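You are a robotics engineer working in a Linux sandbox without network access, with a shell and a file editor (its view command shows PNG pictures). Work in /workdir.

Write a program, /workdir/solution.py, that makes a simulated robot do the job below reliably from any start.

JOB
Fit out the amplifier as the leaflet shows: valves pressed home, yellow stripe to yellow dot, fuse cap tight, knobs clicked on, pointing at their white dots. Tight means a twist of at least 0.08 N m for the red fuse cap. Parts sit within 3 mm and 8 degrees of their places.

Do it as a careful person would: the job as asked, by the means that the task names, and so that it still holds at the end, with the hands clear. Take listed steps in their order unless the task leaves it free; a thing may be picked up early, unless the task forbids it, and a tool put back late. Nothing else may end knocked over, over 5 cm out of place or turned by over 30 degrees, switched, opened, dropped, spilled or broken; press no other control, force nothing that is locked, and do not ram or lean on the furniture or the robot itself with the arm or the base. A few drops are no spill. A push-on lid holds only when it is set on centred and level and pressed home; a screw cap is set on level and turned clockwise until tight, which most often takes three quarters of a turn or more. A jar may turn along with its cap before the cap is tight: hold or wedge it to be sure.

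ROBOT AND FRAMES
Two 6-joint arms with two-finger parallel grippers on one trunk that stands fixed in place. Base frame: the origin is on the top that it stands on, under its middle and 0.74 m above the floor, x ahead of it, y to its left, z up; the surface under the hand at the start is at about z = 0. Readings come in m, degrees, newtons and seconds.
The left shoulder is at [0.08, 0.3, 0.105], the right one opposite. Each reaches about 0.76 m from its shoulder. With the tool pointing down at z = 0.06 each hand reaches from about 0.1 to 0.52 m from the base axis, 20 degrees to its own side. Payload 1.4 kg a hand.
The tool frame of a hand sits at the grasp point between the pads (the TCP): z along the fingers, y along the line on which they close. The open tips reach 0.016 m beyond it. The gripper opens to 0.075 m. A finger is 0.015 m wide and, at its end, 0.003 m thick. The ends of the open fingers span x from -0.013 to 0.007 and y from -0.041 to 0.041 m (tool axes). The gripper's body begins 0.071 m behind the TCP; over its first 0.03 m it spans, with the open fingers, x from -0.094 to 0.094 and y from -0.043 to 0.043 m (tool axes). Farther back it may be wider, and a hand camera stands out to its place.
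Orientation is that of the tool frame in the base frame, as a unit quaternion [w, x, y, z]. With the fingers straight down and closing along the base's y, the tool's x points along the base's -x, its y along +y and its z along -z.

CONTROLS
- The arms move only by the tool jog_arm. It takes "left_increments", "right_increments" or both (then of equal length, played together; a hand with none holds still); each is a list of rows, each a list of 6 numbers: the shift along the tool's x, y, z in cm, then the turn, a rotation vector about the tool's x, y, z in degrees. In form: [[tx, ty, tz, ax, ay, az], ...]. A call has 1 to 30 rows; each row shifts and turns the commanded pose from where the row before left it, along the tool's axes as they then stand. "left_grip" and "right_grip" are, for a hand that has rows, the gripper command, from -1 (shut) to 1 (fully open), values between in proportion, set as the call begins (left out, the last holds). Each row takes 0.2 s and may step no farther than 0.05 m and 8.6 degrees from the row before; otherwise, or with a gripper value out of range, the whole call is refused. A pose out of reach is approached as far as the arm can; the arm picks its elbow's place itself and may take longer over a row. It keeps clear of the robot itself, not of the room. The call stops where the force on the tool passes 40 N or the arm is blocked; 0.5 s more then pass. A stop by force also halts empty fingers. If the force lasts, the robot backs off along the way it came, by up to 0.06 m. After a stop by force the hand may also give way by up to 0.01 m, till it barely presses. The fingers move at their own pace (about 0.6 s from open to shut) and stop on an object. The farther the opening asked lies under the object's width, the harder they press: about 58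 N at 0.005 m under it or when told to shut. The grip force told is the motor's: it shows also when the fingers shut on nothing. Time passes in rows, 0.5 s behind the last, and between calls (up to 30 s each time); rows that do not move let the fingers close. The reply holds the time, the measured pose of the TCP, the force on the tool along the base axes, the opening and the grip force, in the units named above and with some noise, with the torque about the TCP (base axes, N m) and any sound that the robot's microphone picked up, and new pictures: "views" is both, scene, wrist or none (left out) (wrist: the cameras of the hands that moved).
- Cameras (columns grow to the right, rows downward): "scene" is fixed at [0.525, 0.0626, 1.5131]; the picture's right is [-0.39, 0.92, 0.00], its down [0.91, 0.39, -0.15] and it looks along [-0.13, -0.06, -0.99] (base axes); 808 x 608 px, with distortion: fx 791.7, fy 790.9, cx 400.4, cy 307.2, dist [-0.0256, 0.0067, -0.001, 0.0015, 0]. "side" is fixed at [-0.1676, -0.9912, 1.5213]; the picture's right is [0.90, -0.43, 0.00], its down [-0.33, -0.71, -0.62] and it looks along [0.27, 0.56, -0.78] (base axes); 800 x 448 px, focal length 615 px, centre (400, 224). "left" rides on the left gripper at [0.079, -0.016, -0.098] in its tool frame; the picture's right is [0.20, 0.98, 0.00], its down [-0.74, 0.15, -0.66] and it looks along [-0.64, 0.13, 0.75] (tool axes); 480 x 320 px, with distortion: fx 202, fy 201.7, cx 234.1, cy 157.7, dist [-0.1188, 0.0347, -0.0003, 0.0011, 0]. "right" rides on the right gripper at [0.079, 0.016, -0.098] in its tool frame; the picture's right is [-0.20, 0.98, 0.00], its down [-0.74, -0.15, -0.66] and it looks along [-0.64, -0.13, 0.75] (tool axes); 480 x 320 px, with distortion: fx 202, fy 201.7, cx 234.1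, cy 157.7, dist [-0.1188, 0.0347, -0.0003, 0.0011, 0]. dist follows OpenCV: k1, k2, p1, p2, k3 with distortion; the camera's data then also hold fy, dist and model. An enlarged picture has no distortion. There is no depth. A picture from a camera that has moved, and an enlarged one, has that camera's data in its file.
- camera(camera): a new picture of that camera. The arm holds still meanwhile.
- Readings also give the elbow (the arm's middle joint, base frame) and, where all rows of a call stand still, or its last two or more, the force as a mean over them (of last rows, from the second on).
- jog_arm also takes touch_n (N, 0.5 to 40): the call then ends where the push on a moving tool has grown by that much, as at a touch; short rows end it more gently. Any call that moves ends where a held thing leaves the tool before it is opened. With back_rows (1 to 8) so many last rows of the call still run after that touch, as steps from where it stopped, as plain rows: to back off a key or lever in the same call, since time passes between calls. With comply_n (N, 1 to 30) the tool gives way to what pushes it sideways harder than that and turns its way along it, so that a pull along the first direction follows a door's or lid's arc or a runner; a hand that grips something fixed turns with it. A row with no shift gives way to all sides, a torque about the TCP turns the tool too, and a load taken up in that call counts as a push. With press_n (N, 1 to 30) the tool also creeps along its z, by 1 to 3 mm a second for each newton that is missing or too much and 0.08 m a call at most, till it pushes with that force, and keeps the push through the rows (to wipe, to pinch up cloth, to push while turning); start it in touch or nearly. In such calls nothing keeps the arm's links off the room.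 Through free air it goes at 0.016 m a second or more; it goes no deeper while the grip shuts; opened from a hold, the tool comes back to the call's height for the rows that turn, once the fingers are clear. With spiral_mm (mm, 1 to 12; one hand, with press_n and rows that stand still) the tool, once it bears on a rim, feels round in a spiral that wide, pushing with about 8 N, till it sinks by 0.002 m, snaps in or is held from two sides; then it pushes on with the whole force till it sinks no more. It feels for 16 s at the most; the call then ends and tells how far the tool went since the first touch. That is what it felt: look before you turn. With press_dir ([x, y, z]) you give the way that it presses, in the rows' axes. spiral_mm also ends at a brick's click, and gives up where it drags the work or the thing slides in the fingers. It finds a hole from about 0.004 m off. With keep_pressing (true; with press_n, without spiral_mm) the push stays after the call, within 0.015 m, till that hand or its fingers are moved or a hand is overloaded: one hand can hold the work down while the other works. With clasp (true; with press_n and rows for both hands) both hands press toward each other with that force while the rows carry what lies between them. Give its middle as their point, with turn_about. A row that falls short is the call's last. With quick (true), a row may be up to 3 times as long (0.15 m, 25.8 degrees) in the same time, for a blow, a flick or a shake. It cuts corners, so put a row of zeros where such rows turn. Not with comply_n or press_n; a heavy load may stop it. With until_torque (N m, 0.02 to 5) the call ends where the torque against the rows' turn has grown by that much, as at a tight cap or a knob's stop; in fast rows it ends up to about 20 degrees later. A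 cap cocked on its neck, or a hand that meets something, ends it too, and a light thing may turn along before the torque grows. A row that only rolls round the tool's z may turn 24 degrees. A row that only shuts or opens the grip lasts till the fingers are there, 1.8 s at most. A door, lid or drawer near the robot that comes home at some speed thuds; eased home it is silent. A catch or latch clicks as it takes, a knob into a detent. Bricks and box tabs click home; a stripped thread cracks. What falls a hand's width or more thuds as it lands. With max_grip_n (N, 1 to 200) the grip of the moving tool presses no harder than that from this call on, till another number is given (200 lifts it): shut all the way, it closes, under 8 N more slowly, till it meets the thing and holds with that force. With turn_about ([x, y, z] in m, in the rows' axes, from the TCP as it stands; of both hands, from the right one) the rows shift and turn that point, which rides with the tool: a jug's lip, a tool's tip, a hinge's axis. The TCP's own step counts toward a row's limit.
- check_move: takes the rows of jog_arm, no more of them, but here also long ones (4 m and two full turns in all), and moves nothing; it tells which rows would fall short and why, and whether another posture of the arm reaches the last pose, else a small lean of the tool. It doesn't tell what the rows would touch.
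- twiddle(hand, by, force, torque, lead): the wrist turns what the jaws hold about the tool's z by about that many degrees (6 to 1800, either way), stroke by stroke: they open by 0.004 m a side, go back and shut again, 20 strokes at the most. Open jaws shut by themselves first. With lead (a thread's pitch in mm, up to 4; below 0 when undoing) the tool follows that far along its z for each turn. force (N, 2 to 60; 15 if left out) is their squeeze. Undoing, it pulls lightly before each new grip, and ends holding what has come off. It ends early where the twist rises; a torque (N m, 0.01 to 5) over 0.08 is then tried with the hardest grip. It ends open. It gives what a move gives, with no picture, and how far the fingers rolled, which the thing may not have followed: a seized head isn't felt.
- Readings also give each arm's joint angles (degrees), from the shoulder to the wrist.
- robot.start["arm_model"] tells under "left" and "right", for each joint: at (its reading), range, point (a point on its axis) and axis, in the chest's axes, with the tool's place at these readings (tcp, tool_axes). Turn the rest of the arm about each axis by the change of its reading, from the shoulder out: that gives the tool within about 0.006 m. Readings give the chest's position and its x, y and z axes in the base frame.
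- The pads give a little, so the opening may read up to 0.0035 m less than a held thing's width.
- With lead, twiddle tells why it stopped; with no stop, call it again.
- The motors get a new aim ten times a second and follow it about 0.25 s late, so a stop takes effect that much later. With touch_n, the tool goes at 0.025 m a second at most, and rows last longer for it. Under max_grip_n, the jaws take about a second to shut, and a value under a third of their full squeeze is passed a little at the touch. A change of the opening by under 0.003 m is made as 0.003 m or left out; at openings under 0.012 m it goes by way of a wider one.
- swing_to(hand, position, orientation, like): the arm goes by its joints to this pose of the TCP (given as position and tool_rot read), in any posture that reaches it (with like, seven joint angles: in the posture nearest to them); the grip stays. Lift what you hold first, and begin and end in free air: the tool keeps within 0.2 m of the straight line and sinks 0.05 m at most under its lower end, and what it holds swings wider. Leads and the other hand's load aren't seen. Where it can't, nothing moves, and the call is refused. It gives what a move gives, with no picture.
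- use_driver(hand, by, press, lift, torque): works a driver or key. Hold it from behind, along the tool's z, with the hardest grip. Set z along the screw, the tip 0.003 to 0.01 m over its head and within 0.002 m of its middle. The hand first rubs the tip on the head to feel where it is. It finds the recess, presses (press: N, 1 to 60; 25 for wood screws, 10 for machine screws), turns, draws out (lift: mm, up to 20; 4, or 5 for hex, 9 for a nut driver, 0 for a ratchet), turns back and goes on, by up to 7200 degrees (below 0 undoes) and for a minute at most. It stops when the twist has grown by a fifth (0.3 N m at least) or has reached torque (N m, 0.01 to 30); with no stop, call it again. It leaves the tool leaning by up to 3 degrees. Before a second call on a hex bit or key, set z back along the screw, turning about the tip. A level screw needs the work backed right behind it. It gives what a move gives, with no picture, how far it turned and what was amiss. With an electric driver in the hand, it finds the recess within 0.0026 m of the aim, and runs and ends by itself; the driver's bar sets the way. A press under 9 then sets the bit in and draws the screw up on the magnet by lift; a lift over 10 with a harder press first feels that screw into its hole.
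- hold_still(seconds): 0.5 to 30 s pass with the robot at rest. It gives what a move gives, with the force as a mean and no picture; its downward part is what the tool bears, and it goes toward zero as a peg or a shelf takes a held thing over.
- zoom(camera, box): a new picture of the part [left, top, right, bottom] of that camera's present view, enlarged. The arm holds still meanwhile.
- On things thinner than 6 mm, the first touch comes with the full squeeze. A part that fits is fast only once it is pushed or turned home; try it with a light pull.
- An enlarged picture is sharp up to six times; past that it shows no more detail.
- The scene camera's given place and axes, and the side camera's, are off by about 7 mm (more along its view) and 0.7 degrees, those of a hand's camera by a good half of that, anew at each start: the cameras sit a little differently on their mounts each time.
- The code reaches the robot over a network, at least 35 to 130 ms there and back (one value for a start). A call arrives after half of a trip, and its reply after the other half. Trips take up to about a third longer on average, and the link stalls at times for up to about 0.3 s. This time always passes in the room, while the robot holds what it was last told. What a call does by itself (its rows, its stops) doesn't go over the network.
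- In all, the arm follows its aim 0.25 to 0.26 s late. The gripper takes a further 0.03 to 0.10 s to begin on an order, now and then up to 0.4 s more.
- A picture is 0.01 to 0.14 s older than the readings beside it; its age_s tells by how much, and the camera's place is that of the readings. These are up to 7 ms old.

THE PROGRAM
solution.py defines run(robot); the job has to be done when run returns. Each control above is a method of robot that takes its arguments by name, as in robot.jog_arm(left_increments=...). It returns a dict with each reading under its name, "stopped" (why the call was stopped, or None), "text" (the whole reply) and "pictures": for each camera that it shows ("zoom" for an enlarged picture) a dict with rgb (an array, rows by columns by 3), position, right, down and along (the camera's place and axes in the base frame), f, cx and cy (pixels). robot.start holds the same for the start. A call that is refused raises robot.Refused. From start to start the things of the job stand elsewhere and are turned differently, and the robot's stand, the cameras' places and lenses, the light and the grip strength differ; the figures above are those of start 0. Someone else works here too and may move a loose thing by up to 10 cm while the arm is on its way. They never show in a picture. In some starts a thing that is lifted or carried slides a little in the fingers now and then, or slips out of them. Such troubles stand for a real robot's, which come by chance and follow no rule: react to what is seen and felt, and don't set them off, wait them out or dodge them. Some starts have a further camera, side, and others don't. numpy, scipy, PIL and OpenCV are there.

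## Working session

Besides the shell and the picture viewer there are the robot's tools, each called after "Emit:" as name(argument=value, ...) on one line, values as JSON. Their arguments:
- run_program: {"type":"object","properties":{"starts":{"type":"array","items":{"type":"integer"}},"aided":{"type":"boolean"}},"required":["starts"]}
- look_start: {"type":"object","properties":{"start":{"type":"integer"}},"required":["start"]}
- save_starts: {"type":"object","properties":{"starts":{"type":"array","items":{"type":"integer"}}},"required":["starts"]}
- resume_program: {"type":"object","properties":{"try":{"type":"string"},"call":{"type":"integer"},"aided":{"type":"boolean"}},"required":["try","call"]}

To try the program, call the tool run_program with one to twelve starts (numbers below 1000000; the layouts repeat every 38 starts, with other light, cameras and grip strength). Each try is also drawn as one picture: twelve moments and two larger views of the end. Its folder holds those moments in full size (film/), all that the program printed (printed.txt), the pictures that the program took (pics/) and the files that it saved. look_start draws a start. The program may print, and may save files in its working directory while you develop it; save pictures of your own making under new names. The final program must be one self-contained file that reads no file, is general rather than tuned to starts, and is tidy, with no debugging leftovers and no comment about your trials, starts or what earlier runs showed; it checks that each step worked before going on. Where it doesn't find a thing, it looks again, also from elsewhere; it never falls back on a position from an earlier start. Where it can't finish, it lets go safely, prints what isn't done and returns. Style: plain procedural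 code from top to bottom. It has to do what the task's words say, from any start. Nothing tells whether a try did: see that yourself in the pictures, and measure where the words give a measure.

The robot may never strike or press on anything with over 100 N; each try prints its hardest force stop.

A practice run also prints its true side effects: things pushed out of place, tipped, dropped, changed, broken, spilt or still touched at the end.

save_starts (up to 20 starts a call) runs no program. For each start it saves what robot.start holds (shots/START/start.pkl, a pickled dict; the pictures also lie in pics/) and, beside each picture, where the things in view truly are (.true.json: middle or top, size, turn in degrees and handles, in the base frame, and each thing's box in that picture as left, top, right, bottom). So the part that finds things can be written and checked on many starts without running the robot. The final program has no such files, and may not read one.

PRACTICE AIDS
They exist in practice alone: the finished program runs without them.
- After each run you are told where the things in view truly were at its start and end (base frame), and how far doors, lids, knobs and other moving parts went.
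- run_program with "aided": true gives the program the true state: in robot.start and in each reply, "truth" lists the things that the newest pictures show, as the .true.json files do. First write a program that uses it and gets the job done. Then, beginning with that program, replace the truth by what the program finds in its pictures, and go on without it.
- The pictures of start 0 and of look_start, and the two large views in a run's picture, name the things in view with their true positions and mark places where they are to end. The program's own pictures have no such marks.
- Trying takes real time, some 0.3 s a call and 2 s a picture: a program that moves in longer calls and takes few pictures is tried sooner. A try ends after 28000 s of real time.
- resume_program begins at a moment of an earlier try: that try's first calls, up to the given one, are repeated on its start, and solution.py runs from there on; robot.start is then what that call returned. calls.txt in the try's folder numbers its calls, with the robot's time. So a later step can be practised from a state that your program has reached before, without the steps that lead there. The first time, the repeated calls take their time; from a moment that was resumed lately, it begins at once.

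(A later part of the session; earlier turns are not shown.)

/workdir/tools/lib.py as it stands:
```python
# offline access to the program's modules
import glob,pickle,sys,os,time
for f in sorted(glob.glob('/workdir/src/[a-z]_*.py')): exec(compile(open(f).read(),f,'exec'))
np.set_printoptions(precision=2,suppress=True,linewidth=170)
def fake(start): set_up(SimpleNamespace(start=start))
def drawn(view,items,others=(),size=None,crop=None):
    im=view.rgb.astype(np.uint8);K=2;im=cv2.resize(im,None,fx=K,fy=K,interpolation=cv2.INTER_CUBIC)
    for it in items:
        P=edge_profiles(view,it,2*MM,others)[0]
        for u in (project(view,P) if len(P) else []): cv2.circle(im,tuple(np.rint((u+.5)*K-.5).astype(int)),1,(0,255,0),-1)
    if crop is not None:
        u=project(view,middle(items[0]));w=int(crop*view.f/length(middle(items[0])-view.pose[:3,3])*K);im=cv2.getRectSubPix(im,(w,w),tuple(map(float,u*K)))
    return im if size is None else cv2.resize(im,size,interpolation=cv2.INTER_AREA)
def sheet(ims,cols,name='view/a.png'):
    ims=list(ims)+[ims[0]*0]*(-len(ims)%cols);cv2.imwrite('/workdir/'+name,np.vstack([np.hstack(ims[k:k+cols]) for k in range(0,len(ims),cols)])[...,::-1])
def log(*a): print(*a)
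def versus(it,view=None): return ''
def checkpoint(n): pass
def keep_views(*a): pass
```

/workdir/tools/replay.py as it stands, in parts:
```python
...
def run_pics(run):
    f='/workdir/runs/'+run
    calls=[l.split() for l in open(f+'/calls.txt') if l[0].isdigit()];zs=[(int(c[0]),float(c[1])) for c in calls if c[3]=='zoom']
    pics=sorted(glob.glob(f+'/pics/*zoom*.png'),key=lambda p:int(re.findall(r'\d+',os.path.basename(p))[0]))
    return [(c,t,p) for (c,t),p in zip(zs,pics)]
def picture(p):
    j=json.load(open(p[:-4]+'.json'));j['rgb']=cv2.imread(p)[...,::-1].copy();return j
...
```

View /workdir/runs/056_start328/film.png

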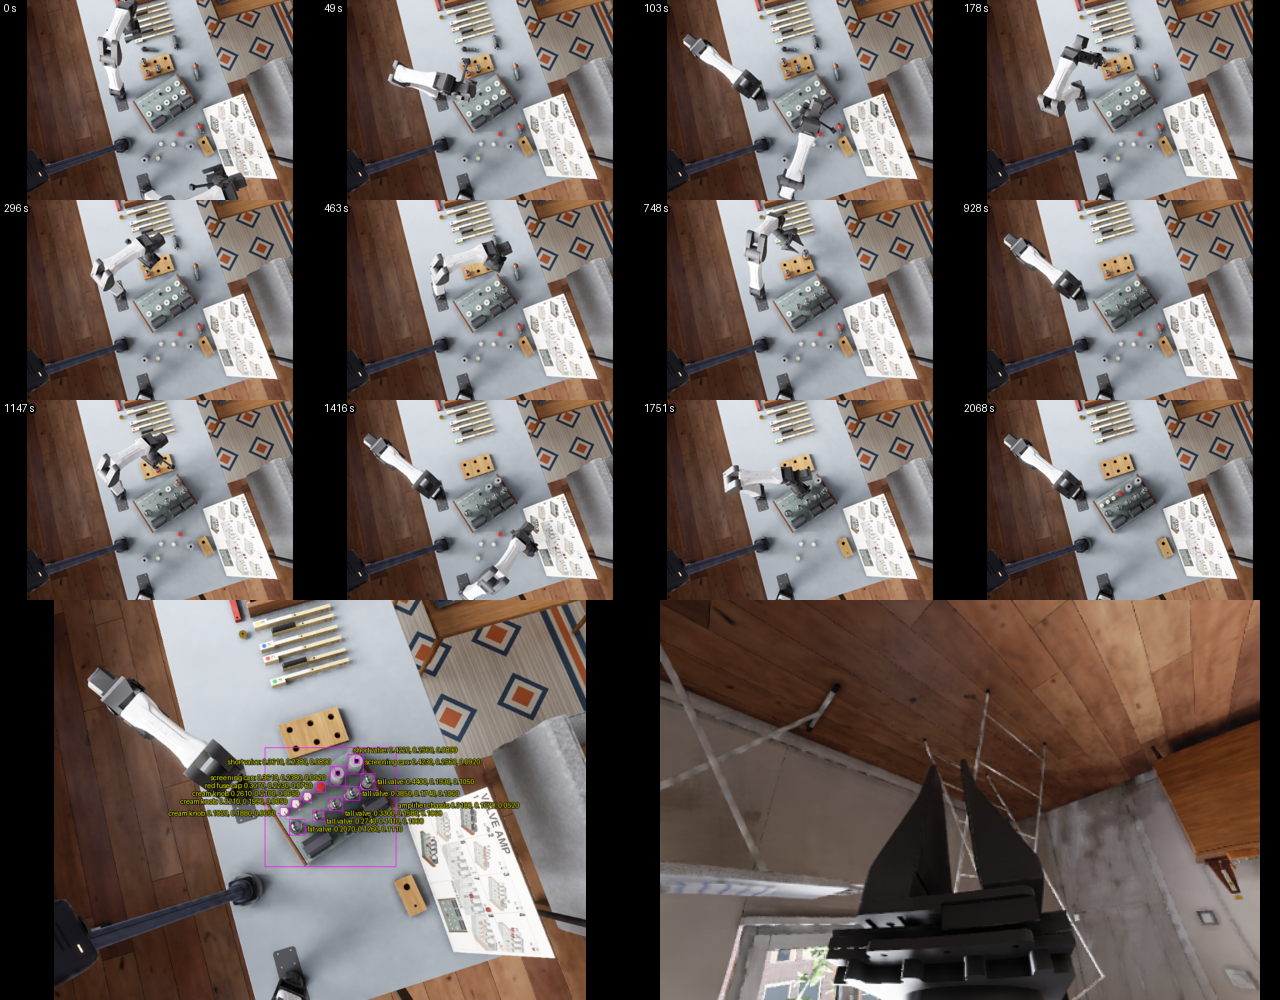

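```bash
cd /workdir; cmp solution.py old/solution_055.py && echo same; cat /tmp/chk51.py; ls runs | tail -14; ls runs/056_start328
```

```text
same
exec(open('/workdir/tools/lib.py').read())
D={266:"406 35 -90|c 349 95 92 0,c 349 159 92 0,t 412 43 105 -90,t 412 159 105 -90,t 413 -15 105 -92,t 412 101 105 -92,f 413 -83 111 -92,s 348 95 89 -90,s 348 159 89 -88,p 349 39 76 0,k 349 -9 65 -91,k 349 -50 65 -91,k 349 -91 65 -91",
268:"335 -10 -90|c 278 114 92 0,c 278 50 92 0,t 343 -60 105 -89,t 342 114 105 -91,t 342 56 105 -89,t 342 -2 105 -90,f 342 -128 111 -91,s 278 114 89 -91,s 278 50 89 -90,p 278 -6 76 0,k 278 -136 65 -91,k 278 -54 65 -89,k 278 -95 65 -90",
269:"290 23 6|c 236 -40 92 0,c 173 -48 92 0,t 339 36 105 5,t 166 17 105 6,t 281 30 105 7,t 224 23 105 6,f 406 44 111 6,s 173 -47 89 5,s 237 -40 89 7,p 292 -34 76 0,k 340 -28 65 6,k 422 -19 65 5,k 381 -24 65 7",
271:"385 140 -90|c 327 264 92 0,c 329 200 92 0,t 392 206 105 -88,t 392 264 105 -90,t 393 148 105 -90,t 392 90 105 -90,f 392 22 110 -89,s 328 264 89 -91,s 328 200 89 -90,p 328 144 76 0,k 328 14 65 -89,k 328 96 65 -89,k 328 55 65 -91",
272:"385 -60 -90|c 329 63 92 0,c 328 1 92 0,t 392 -110 105 -89,t 392 64 105 -90,t 392 6 105 -87,t 392 -52 105 -90,f 392 -178 111 -92,s 328 64 89 -89,s 328 0 89 -90,p 328 -56 76 0,k 328 -145 65 -90,k 328 -104 65 -90,k 328 -186 65 -91",
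278:"476 43 -173|c 592 115 92 0,c 528 107 92 0,t 427 29 105 -174,t 600 51 105 -172,t 485 36 105 -171,t 542 44 105 -174,f 360 21 111 -175,s 592 115 89 -174,s 528 107 89 -173,p 473 100 76 0,k 425 94 65 -171,k 344 84 65 -173,k 384 89 65 -171",
280:"380 -56 -87|c 319 2 92 0,c 316 66 92 0,t 387 -47 105 -89,t 382 68 105 -88,t 383 11 105 -88,t 390 -105 106 -89,f 392 -173 110 -86,s 317 65 89 -88,s 320 1 89 -87,p 323 -54 76 0,k 329 -184 65 -87,k 327 -143 65 -87,k 325 -102 65 -89",
290:"318 167 -164|c 362 238 92 0,c 421 256 92 0,t 440 194 105 -165,t 384 178 105 -163,t 328 161 105 -164,t 273 146 105 -164,f 207 128 111 -164,s 422 255 89 -164,s 361 238 89 -162,p 307 223 76 0,k 221 199 65 -165,k 261 210 65 -165,k 182 188 65 -165",
295:"395 45 -85|c 328 163 92 0,c 334 100 92 0,t 391 169 105 -86,t 396 111 105 -85,t 402 53 105 -84,t 407 -4 105 -84,f 412 -72 110 -86,s 327 163 89 -86,s 333 99 89 -85,p 338 44 76 0,k 343 -4 65 -84,k 350 -86 65 -86,k 346 -45 65 -86",
297:"279 35 178|c 405 88 92 0,c 341 90 92 0,t 229 28 105 179,t 403 24 105 179,t 345 26 105 179,t 287 27 105 177,f 161 30 111 176,s 341 89 89 179,s 405 88 89 179,p 285 92 76 0,k 196 94 65 180,k 237 93 65 178,k 155 95 65 175",
298:"361 56 -92|c 309 181 92 0,c 307 118 92 0,t 371 122 105 -92,t 372 180 105 -92,t 368 64 105 -90,t 366 6 105 -93,f 364 -62 110 -94,s 308 182 89 -93,s 306 118 89 -94,p 304 62 76 0,k 301 -27 65 -93,k 302 14 65 -91,k 300 -68 65 -91",
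303:"262 -63 -1|c 200 -120 92 0,c 137 -119 92 0,t 254 -56 105 -2,t 138 -54 105 0,t 196 -55 105 -4,t 312 -57 105 0,f 380 -58 110 0,s 137 -118 89 -1,s 201 -119 89 -2,p 257 -120 76 0,k 305 -121 65 -1,k 346 -122 65 0,k 387 -122 65 0"}
K=dict(c='can',t='tall',f='fat',s='short',p='cap',k='knob');Z=dict(c=92,t=105,f=111,s=89,p=76,k=65)
for n,d in D.items():
    c,r=d.split('|');x,y,yaw=map(float,c.split());F=shift([x*MM,y*MM,0])@turn(2,yaw*DEG);rows=[];used=set();A=[];B=[]
    for e in r.split(','):
        k,*v=e.split();v=np.array(v,float);ss=[(i,(F@s)[:2,3]/MM) for i,(kind,s) in enumerate(seats()) if kind==K[k]]
        i,p=min(ss,key=lambda s:length(s[1]-v[:2]));used.add(i);A.append(p);B.append(v[:2]);rows.append([*(v[:2]-p),v[2]-Z[k],0 if k in 'cp' else wrap((v[3]-yaw)*DEG)/DEG])
    rows=np.array(rows);a,b=(np.array(P)@[1,1j] for P in (A,B));a,b=a-a.mean(),b-b.mean();w=(b*a.conj()).sum()
    print(n,len(used),'seats; max off %.1f mm (rigid fit %.1f), dz %.0f mm, spin %.0f deg'%(length(rows[:,:2]).max(),abs(b-a*w/abs(w)).max(),abs(rows[:,2]).max(),abs(rows[:,3]).max()))
import re
ims=[]
for n in D:
    f=f'/workdir/runs/051_start{n}';T=[float(t) for t in re.findall(r'(\d+) s: fitted a fuse',open(f+'/printed.txt').read())]
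    calls=[l.split() for l in open(f+'/calls.txt') if l[0].isdigit()];zs=[(int(c[0]),float(c[1])) for c in calls if c[3]=='zoom']
    pics=sorted(glob.glob(f+'/pics/*zoom*.png'),key=lambda p:int(re.findall(r'\d+',os.path.basename(p))[0]))
    for t in T:
        k=max(i for i,z in enumerate(zs) if z[1]<=t+.6)
        if len(pics)!=len(zs):print('count',n,len(pics),len(zs))
        im=cv2.resize(cv2.imread(pics[min(k,len(pics)-1)])[...,::-1],(255,170));cv2.putText(im,str(n),(4,18),0,.6,(255,255,0),2);ims.append(im)
sheet(ims,6)
054_start318
054_start319
056_start320
056_start321
056_start322
056_start323
056_start324
056_start325
056_start326
056_start327
056_start328
056_start329
056_start330
056_start331
calls.txt
film
film.png
pics
printed.txt
solution.py
```

```bash
cd /workdir; export OMP_NUM_THREADS=1 OPENBLAS_NUM_THREADS=1; cat > /tmp/chk56.py <<'E'
exec(open('/workdir/tools/lib.py').read())
import re
ims=[]
for n in range(320,332):
    f=f'/workdir/runs/056_start{n}';T=[float(t) for t in re.findall(r'(\d+) s: fitted a fuse',open(f+'/printed.txt').read())]
    calls=[l.split() for l in open(f+'/calls.txt') if l[0].isdigit()];zs=[(int(c[0]),float(c[1])) for c in calls if c[3]=='zoom']
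    pics=sorted(glob.glob(f+'/pics/*zoom*.png'),key=lambda p:int(re.findall(r'\d+',os.path.basename(p))[0]))
    for t in T:
        k=max(i for i,z in enumerate(zs) if z[1]<=t+.6)
        if len(pics)!=len(zs):print('count',n,len(pics),len(zs))
        im=cv2.resize(cv2.imread(pics[min(k,len(pics)-1)])[...,::-1],(390,260));cv2.putText(im,str(n),(4,18),0,.6,(255,255,0),2);ims.append(im)
sheet(ims,4)
E
python3 /tmp/chk56.py; cat runs/056_start328/printed.txt; ls runs/056_start328/film
```

```text
290 s: fitted a tall valve
354 s: fitted a tall valve
521 s: fitted a tall valve
699 s: fitted a tall valve
933 s: fitted a fat valve
997 s: fitted a short valve
1070 s: the short valve is not where it was; looking again
1195 s: fitted a short valve
1247 s: fitted a screening can
1294 s: fitted a screening can
1418 s: the fuse does not go in; looking again
1488 s: the fuse does not go down; looking again
1528 s: the fuse does not go down; looking again
1636 s: fitted a fuse
1922 s: fitted a fuse cap
1968 s: fitted a knob
2016 s: fitted a knob
2061 s: fitted a knob
00_0s.png
01_49s.png
02_103s.png
03_178s.png
04_296s.png
05_463s.png
06_748s.png
07_928s.png
08_1147s.png
09_1416s.png
10_1751s.png
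11_2068s.png
```

View /workdir/view/a.png

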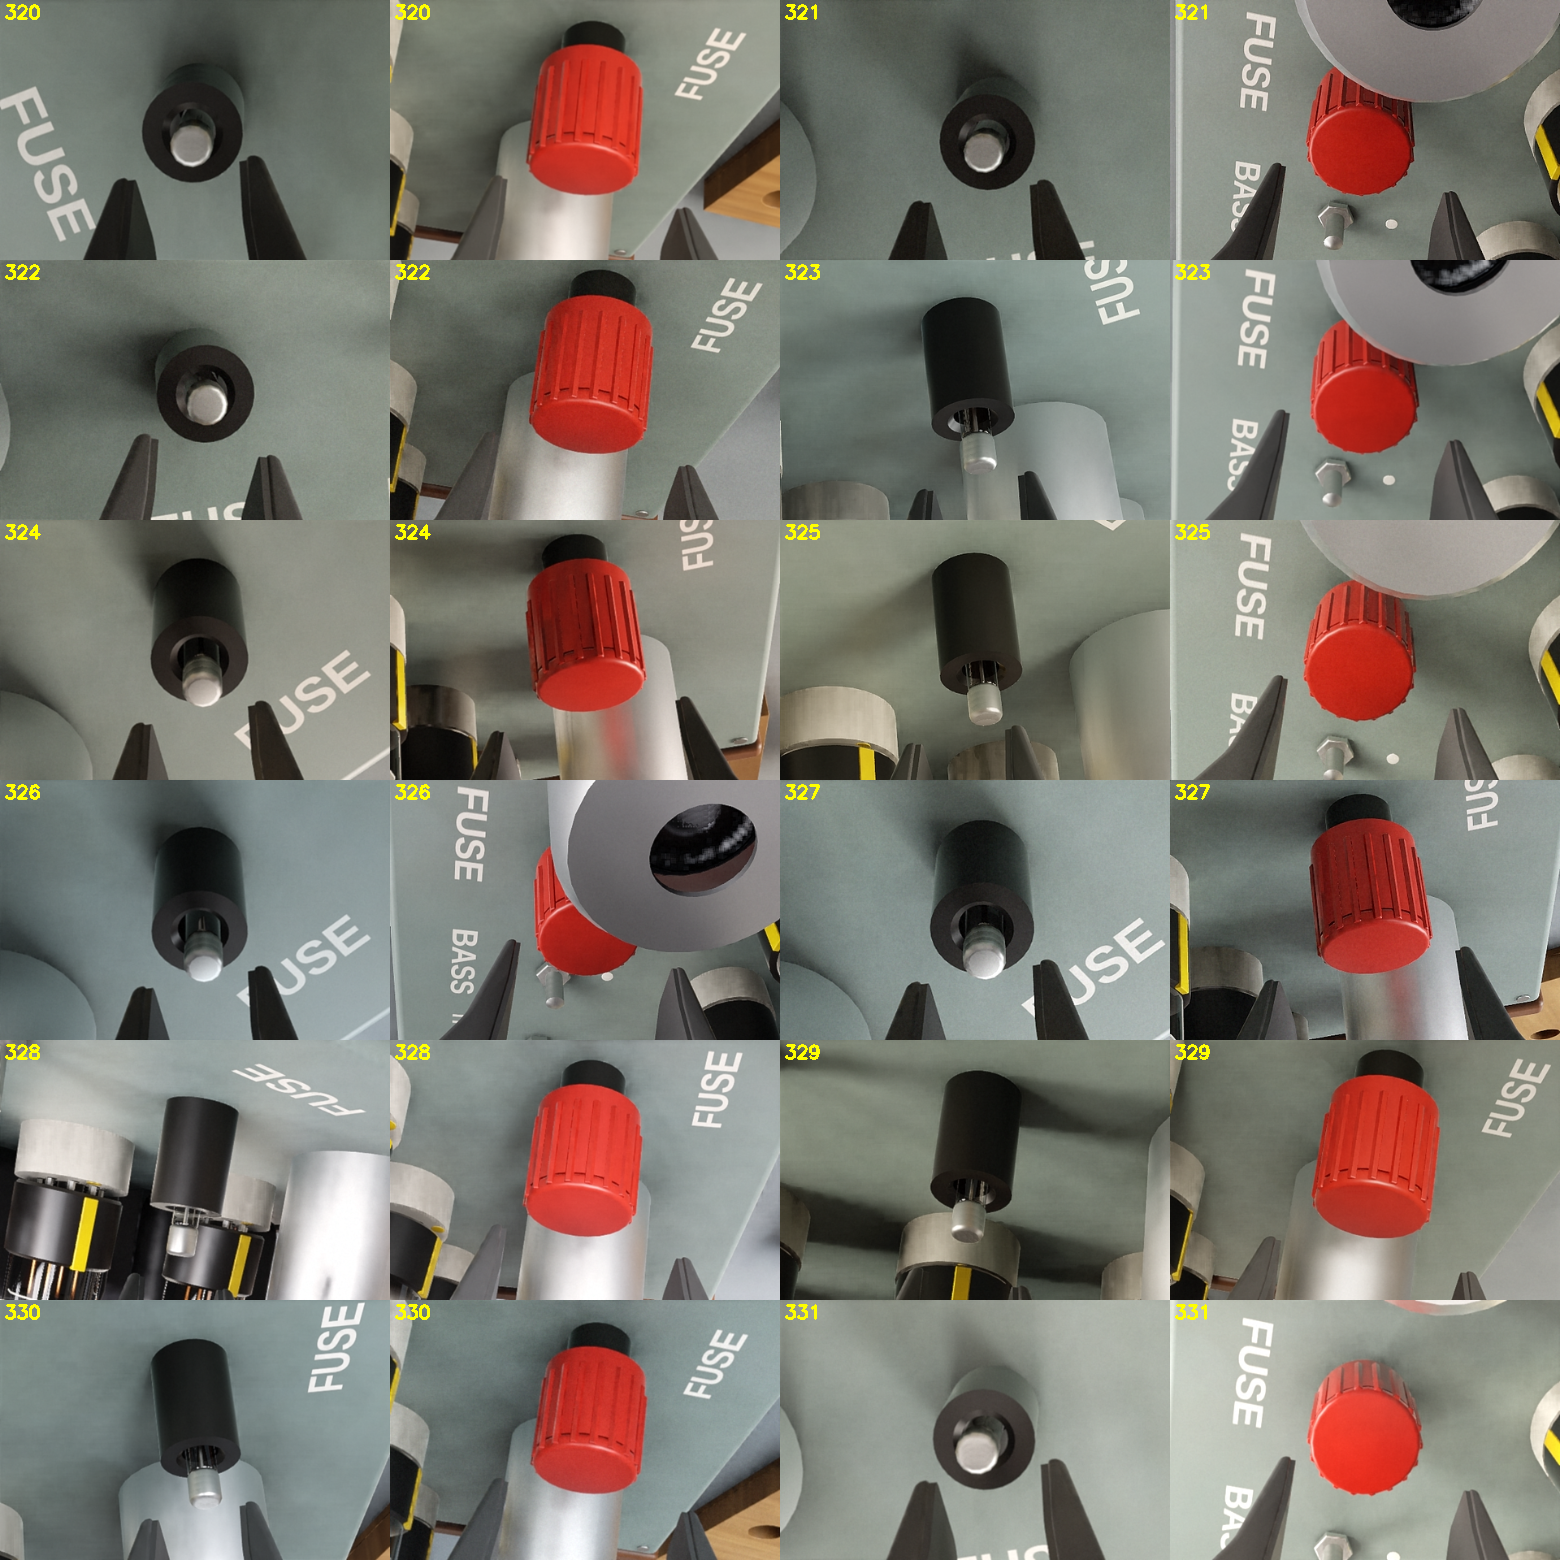

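```bash
cd /workdir; export OMP_NUM_THREADS=1 OPENBLAS_NUM_THREADS=1; cat tools/zw.py; python3 tools/zw.py 056_start328 1290 1640 8 200; awk '$2>1290 && $2<1640' runs/056_start328/calls.txt | cut -c1-170 | head -150
```

```text
"""usage: zw.py RUN t0 t1 [cols] [width] -- contact sheet of wrist pictures and whole scene pictures"""
import sys
src=open('/workdir/tools/replay.py').read().split("if __name__")[0];exec(src)
t0,t1=map(float,sys.argv[2:4]);cols=int(sys.argv[4]);w=int(sys.argv[5]);ims=[]
for c,t,p in run_pics(sys.argv[1]):
    if t0<=t<=t1:
        j=picture(p)
        if j['position'][2]>.9 and j['f']>1000: continue
        im=cv2.resize(j['rgb'],(w,w*2//3),interpolation=cv2.INTER_AREA);cv2.putText(im,'%d %.0fs'%(c,t),(4,14),0,.45,(255,255,0),2);ims.append(im)
print(len(ims));sheet(ims,cols)
22
788 1291.3 s jog_arm
789 1293.5 s jog_arm
790 1293.6 s zoom
791 1299.3 s jog_arm
792 1300.3 s jog_arm
793 1307.2 s jog_arm
794 1308.7 s jog_arm
795 1309.5 s jog_arm
796 1309.6 s zoom
797 1310.6 s jog_arm
798 1311.4 s jog_arm
799 1312.2 s jog_arm
800 1313.0 s jog_arm
801 1313.9 s jog_arm
802 1314.7 s jog_arm
803 1315.7 s jog_arm
804 1316.5 s jog_arm
805 1317.5 s jog_arm
806 1318.4 s jog_arm
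807 1319.2 s jog_arm
808 1321.5 s jog_arm
809 1322.5 s jog_arm
810 1323.6 s jog_arm
811 1323.7 s zoom
812 1331.3 s jog_arm
813 1332.1 s swing_to
814 1332.2 s zoom
815 1332.4 s zoom
816 1333.2 s jog_arm
817 1334.1 s jog_arm
818 1334.9 s jog_arm
819 1335.8 s jog_arm
820 1336.6 s jog_arm
821 1337.5 s jog_arm
822 1338.3 s jog_arm
823 1340.9 s jog_arm
824 1345.0 s jog_arm
825 1348.8 s jog_arm
826 1352.7 s jog_arm
827 1356.5 s jog_arm
828 1360.5 s jog_arm
829 1364.5 s jog_arm
830 1368.4 s jog_arm
831 1372.2 s jog_arm
832 1376.0 s jog_arm
833 1379.9 s jog_arm
834 1383.7 s jog_arm
835 1387.8 s jog_arm
836 1391.8 s jog_arm
837 1395.6 s jog_arm
838 1399.7 s jog_arm
839 1403.5 s jog_arm
840 1407.5 s jog_arm
841 1411.6 s jog_arm
842 1415.8 s jog_arm
843 1417.6 s jog_arm
844 1419.0 s jog_arm
845 1425.1 s jog_arm
846 1425.2 s zoom
847 1425.4 s zoom
848 1425.6 s zoom
849 1425.8 s zoom
850 1434.2 s jog_arm
851 1435.6 s jog_arm
852 1435.7 s zoom
853 1435.8 s zoom
854 1436.7 s jog_arm
855 1437.6 s jog_arm
856 1438.5 s jog_arm
857 1439.3 s jog_arm
858 1440.1 s jog_arm
859 1441.0 s jog_arm
860 1443.6 s jog_arm
861 1444.8 s jog_arm
862 1445.9 s jog_arm
863 1446.9 s jog_arm
864 1448.7 s jog_arm
865 1450.6 s jog_arm
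866 1450.7 s zoom
867 1454.3 s jog_arm
868 1455.1 s swing_to
869 1456.1 s jog_arm
870 1456.2 s zoom
871 1457.2 s jog_arm
872 1458.2 s jog_arm
873 1459.0 s jog_arm
874 1459.9 s jog_arm
875 1460.9 s jog_arm
876 1461.7 s jog_arm
877 1462.5 s jog_arm
878 1464.7 s jog_arm
879 1465.7 s jog_arm
880 1466.7 s jog_arm
881 1466.8 s zoom
882 1474.8 s jog_arm
883 1475.6 s swing_to
884 1475.7 s zoom
885 1476.6 s jog_arm
886 1477.4 s jog_arm
887 1480.4 s jog_arm
888 1482.7 s jog_arm
889 1486.1 s jog_arm
890 1487.9 s jog_arm
891 1489.5 s jog_arm
892 1497.0 s jog_arm
893 1500.1 s jog_arm
894 1500.9 s swing_to
895 1501.0 s zoom
896 1501.2 s zoom
897 1501.4 s zoom
898 1501.7 s zoom
899 1510.6 s jog_arm
900 1513.4 s jog_arm
901 1514.2 s swing_to
902 1514.3 s zoom
903 1515.2 s jog_arm
904 1516.0 s jog_arm
905 1516.9 s jog_arm
906 1517.8 s jog_arm
907 1520.8 s jog_arm
908 1523.1 s jog_arm
909 1526.5 s jog_arm
910 1528.3 s jog_arm
911 1529.8 s jog_arm
912 1531.2 s jog_arm
913 1538.6 s jog_arm
914 1541.6 s jog_arm
915 1542.4 s swing_to
916 1542.5 s zoom
917 1542.7 s zoom
918 1542.9 s zoom
919 1543.2 s zoom
920 1551.7 s jog_arm
921 1552.5 s swing_to
922 1552.6 s zoom
923 1552.8 s zoom
924 1553.6 s jog_arm
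925 1554.5 s jog_arm
926 1555.3 s jog_arm
927 1557.9 s jog_arm
928 1561.8 s jog_arm
929 1565.6 s jog_arm
930 1569.5 s jog_arm
931 1573.3 s jog_arm
932 1577.1 s jog_arm
933 1578.5 s jog_arm
934 1579.8 s jog_arm
935 1581.1 s jog_arm
936 1582.9 s jog_arm
937 1584.8 s jog_arm
```

View /workdir/view/a.png

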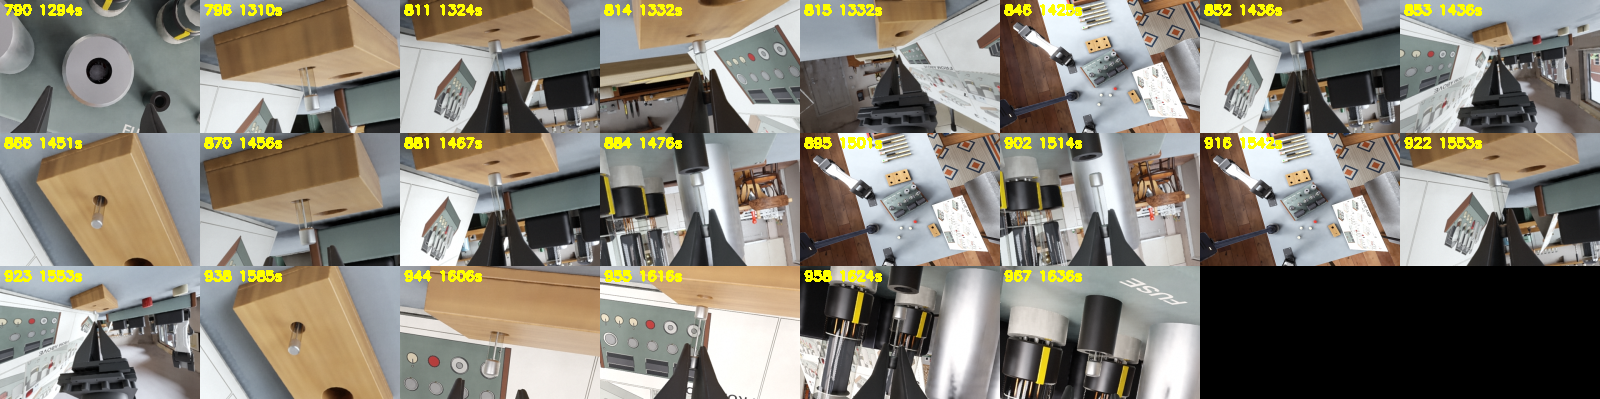

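```bash
cd /workdir; export OMP_NUM_THREADS=1 OPENBLAS_NUM_THREADS=1; cat > /tmp/z328.py <<'E'
import sys
src=open('/workdir/tools/replay.py').read().split("if __name__")[0];exec(src)
ims=[]
for c,t,p in run_pics('056_start328'):
    if c in (884,902,958,967,790) or (1285<t<1295):
        j=picture(p)
        im=cv2.resize(j['rgb'],(720,480),interpolation=cv2.INTER_CUBIC);cv2.putText(im,'%d %.0fs'%(c,t),(4,18),0,.6,(255,255,0),2);ims.append(im)
        print(c,t,np.round(j['position'],3),np.round(j['along'],2),np.round(j['right'],2))
sheet(ims[-6:],2)
E
python3 /tmp/z328.py; ls src; grep -n "^def " src/*.py | cut -c1-150 | sed -n 1,400p | grep -n -i -E "fuse|room|clear|lean|grips|holds|press|verify|check|fit_"
```

```text
790 1293.6 [0.38 0.26 0.28] [-0.19  0.04 -0.98] [-0.79 -0.6   0.13]
884 1475.7 [0.18 0.2  0.1 ] [0.99 0.14 0.07] [-0.14  0.98  0.16]
902 1514.3 [0.18 0.2  0.11] [0.99 0.14 0.08] [-0.15  0.97  0.17]
958 1624.2 [0.2  0.3  0.11] [ 0.8  -0.59  0.12] [ 0.6   0.78 -0.2 ]
967 1635.8 [0.18 0.32 0.09] [ 0.8  -0.59  0.13] [ 0.6   0.77 -0.19]
a_geometry.py
b_world.py
c_motion.py
d_cameras.py
e_outline.py
f_finding.py
g_planning.py
h_survey.py
i_handling.py
y_setup.py
z_run.py
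12:src/a_geometry.py:94:def lean(pose):
38:src/b_world.py:176:def clearance(hand, joints, balls, things, enough=0.05):
79:src/d_cameras.py:226:def fit_arm(hand):
93:src/e_outline.py:154:def fit_outline(item, views, frame, doubt, others):
133:src/g_planning.py:37:def backed_off(hand, kind, poses, grips):
134:src/g_planning.py:49:def grip_costs(hand, item, poses, grips, rise, opening):
135:src/g_planning.py:81:def leaving_costs(hand, item, sites, grips, width):
141:src/g_planning.py:168:def room_round(item, poses):
166:src/i_handling.py:14:def fit_hold(hand, view):
168:src/i_handling.py:65:def holds(hand, width):
184:src/i_handling.py:274:def press_home(hand, goal):
195:src/y_setup.py:25:def stand_clear(hand):
203:src/z_run.py:67:def fit_part(kind, seat):
```

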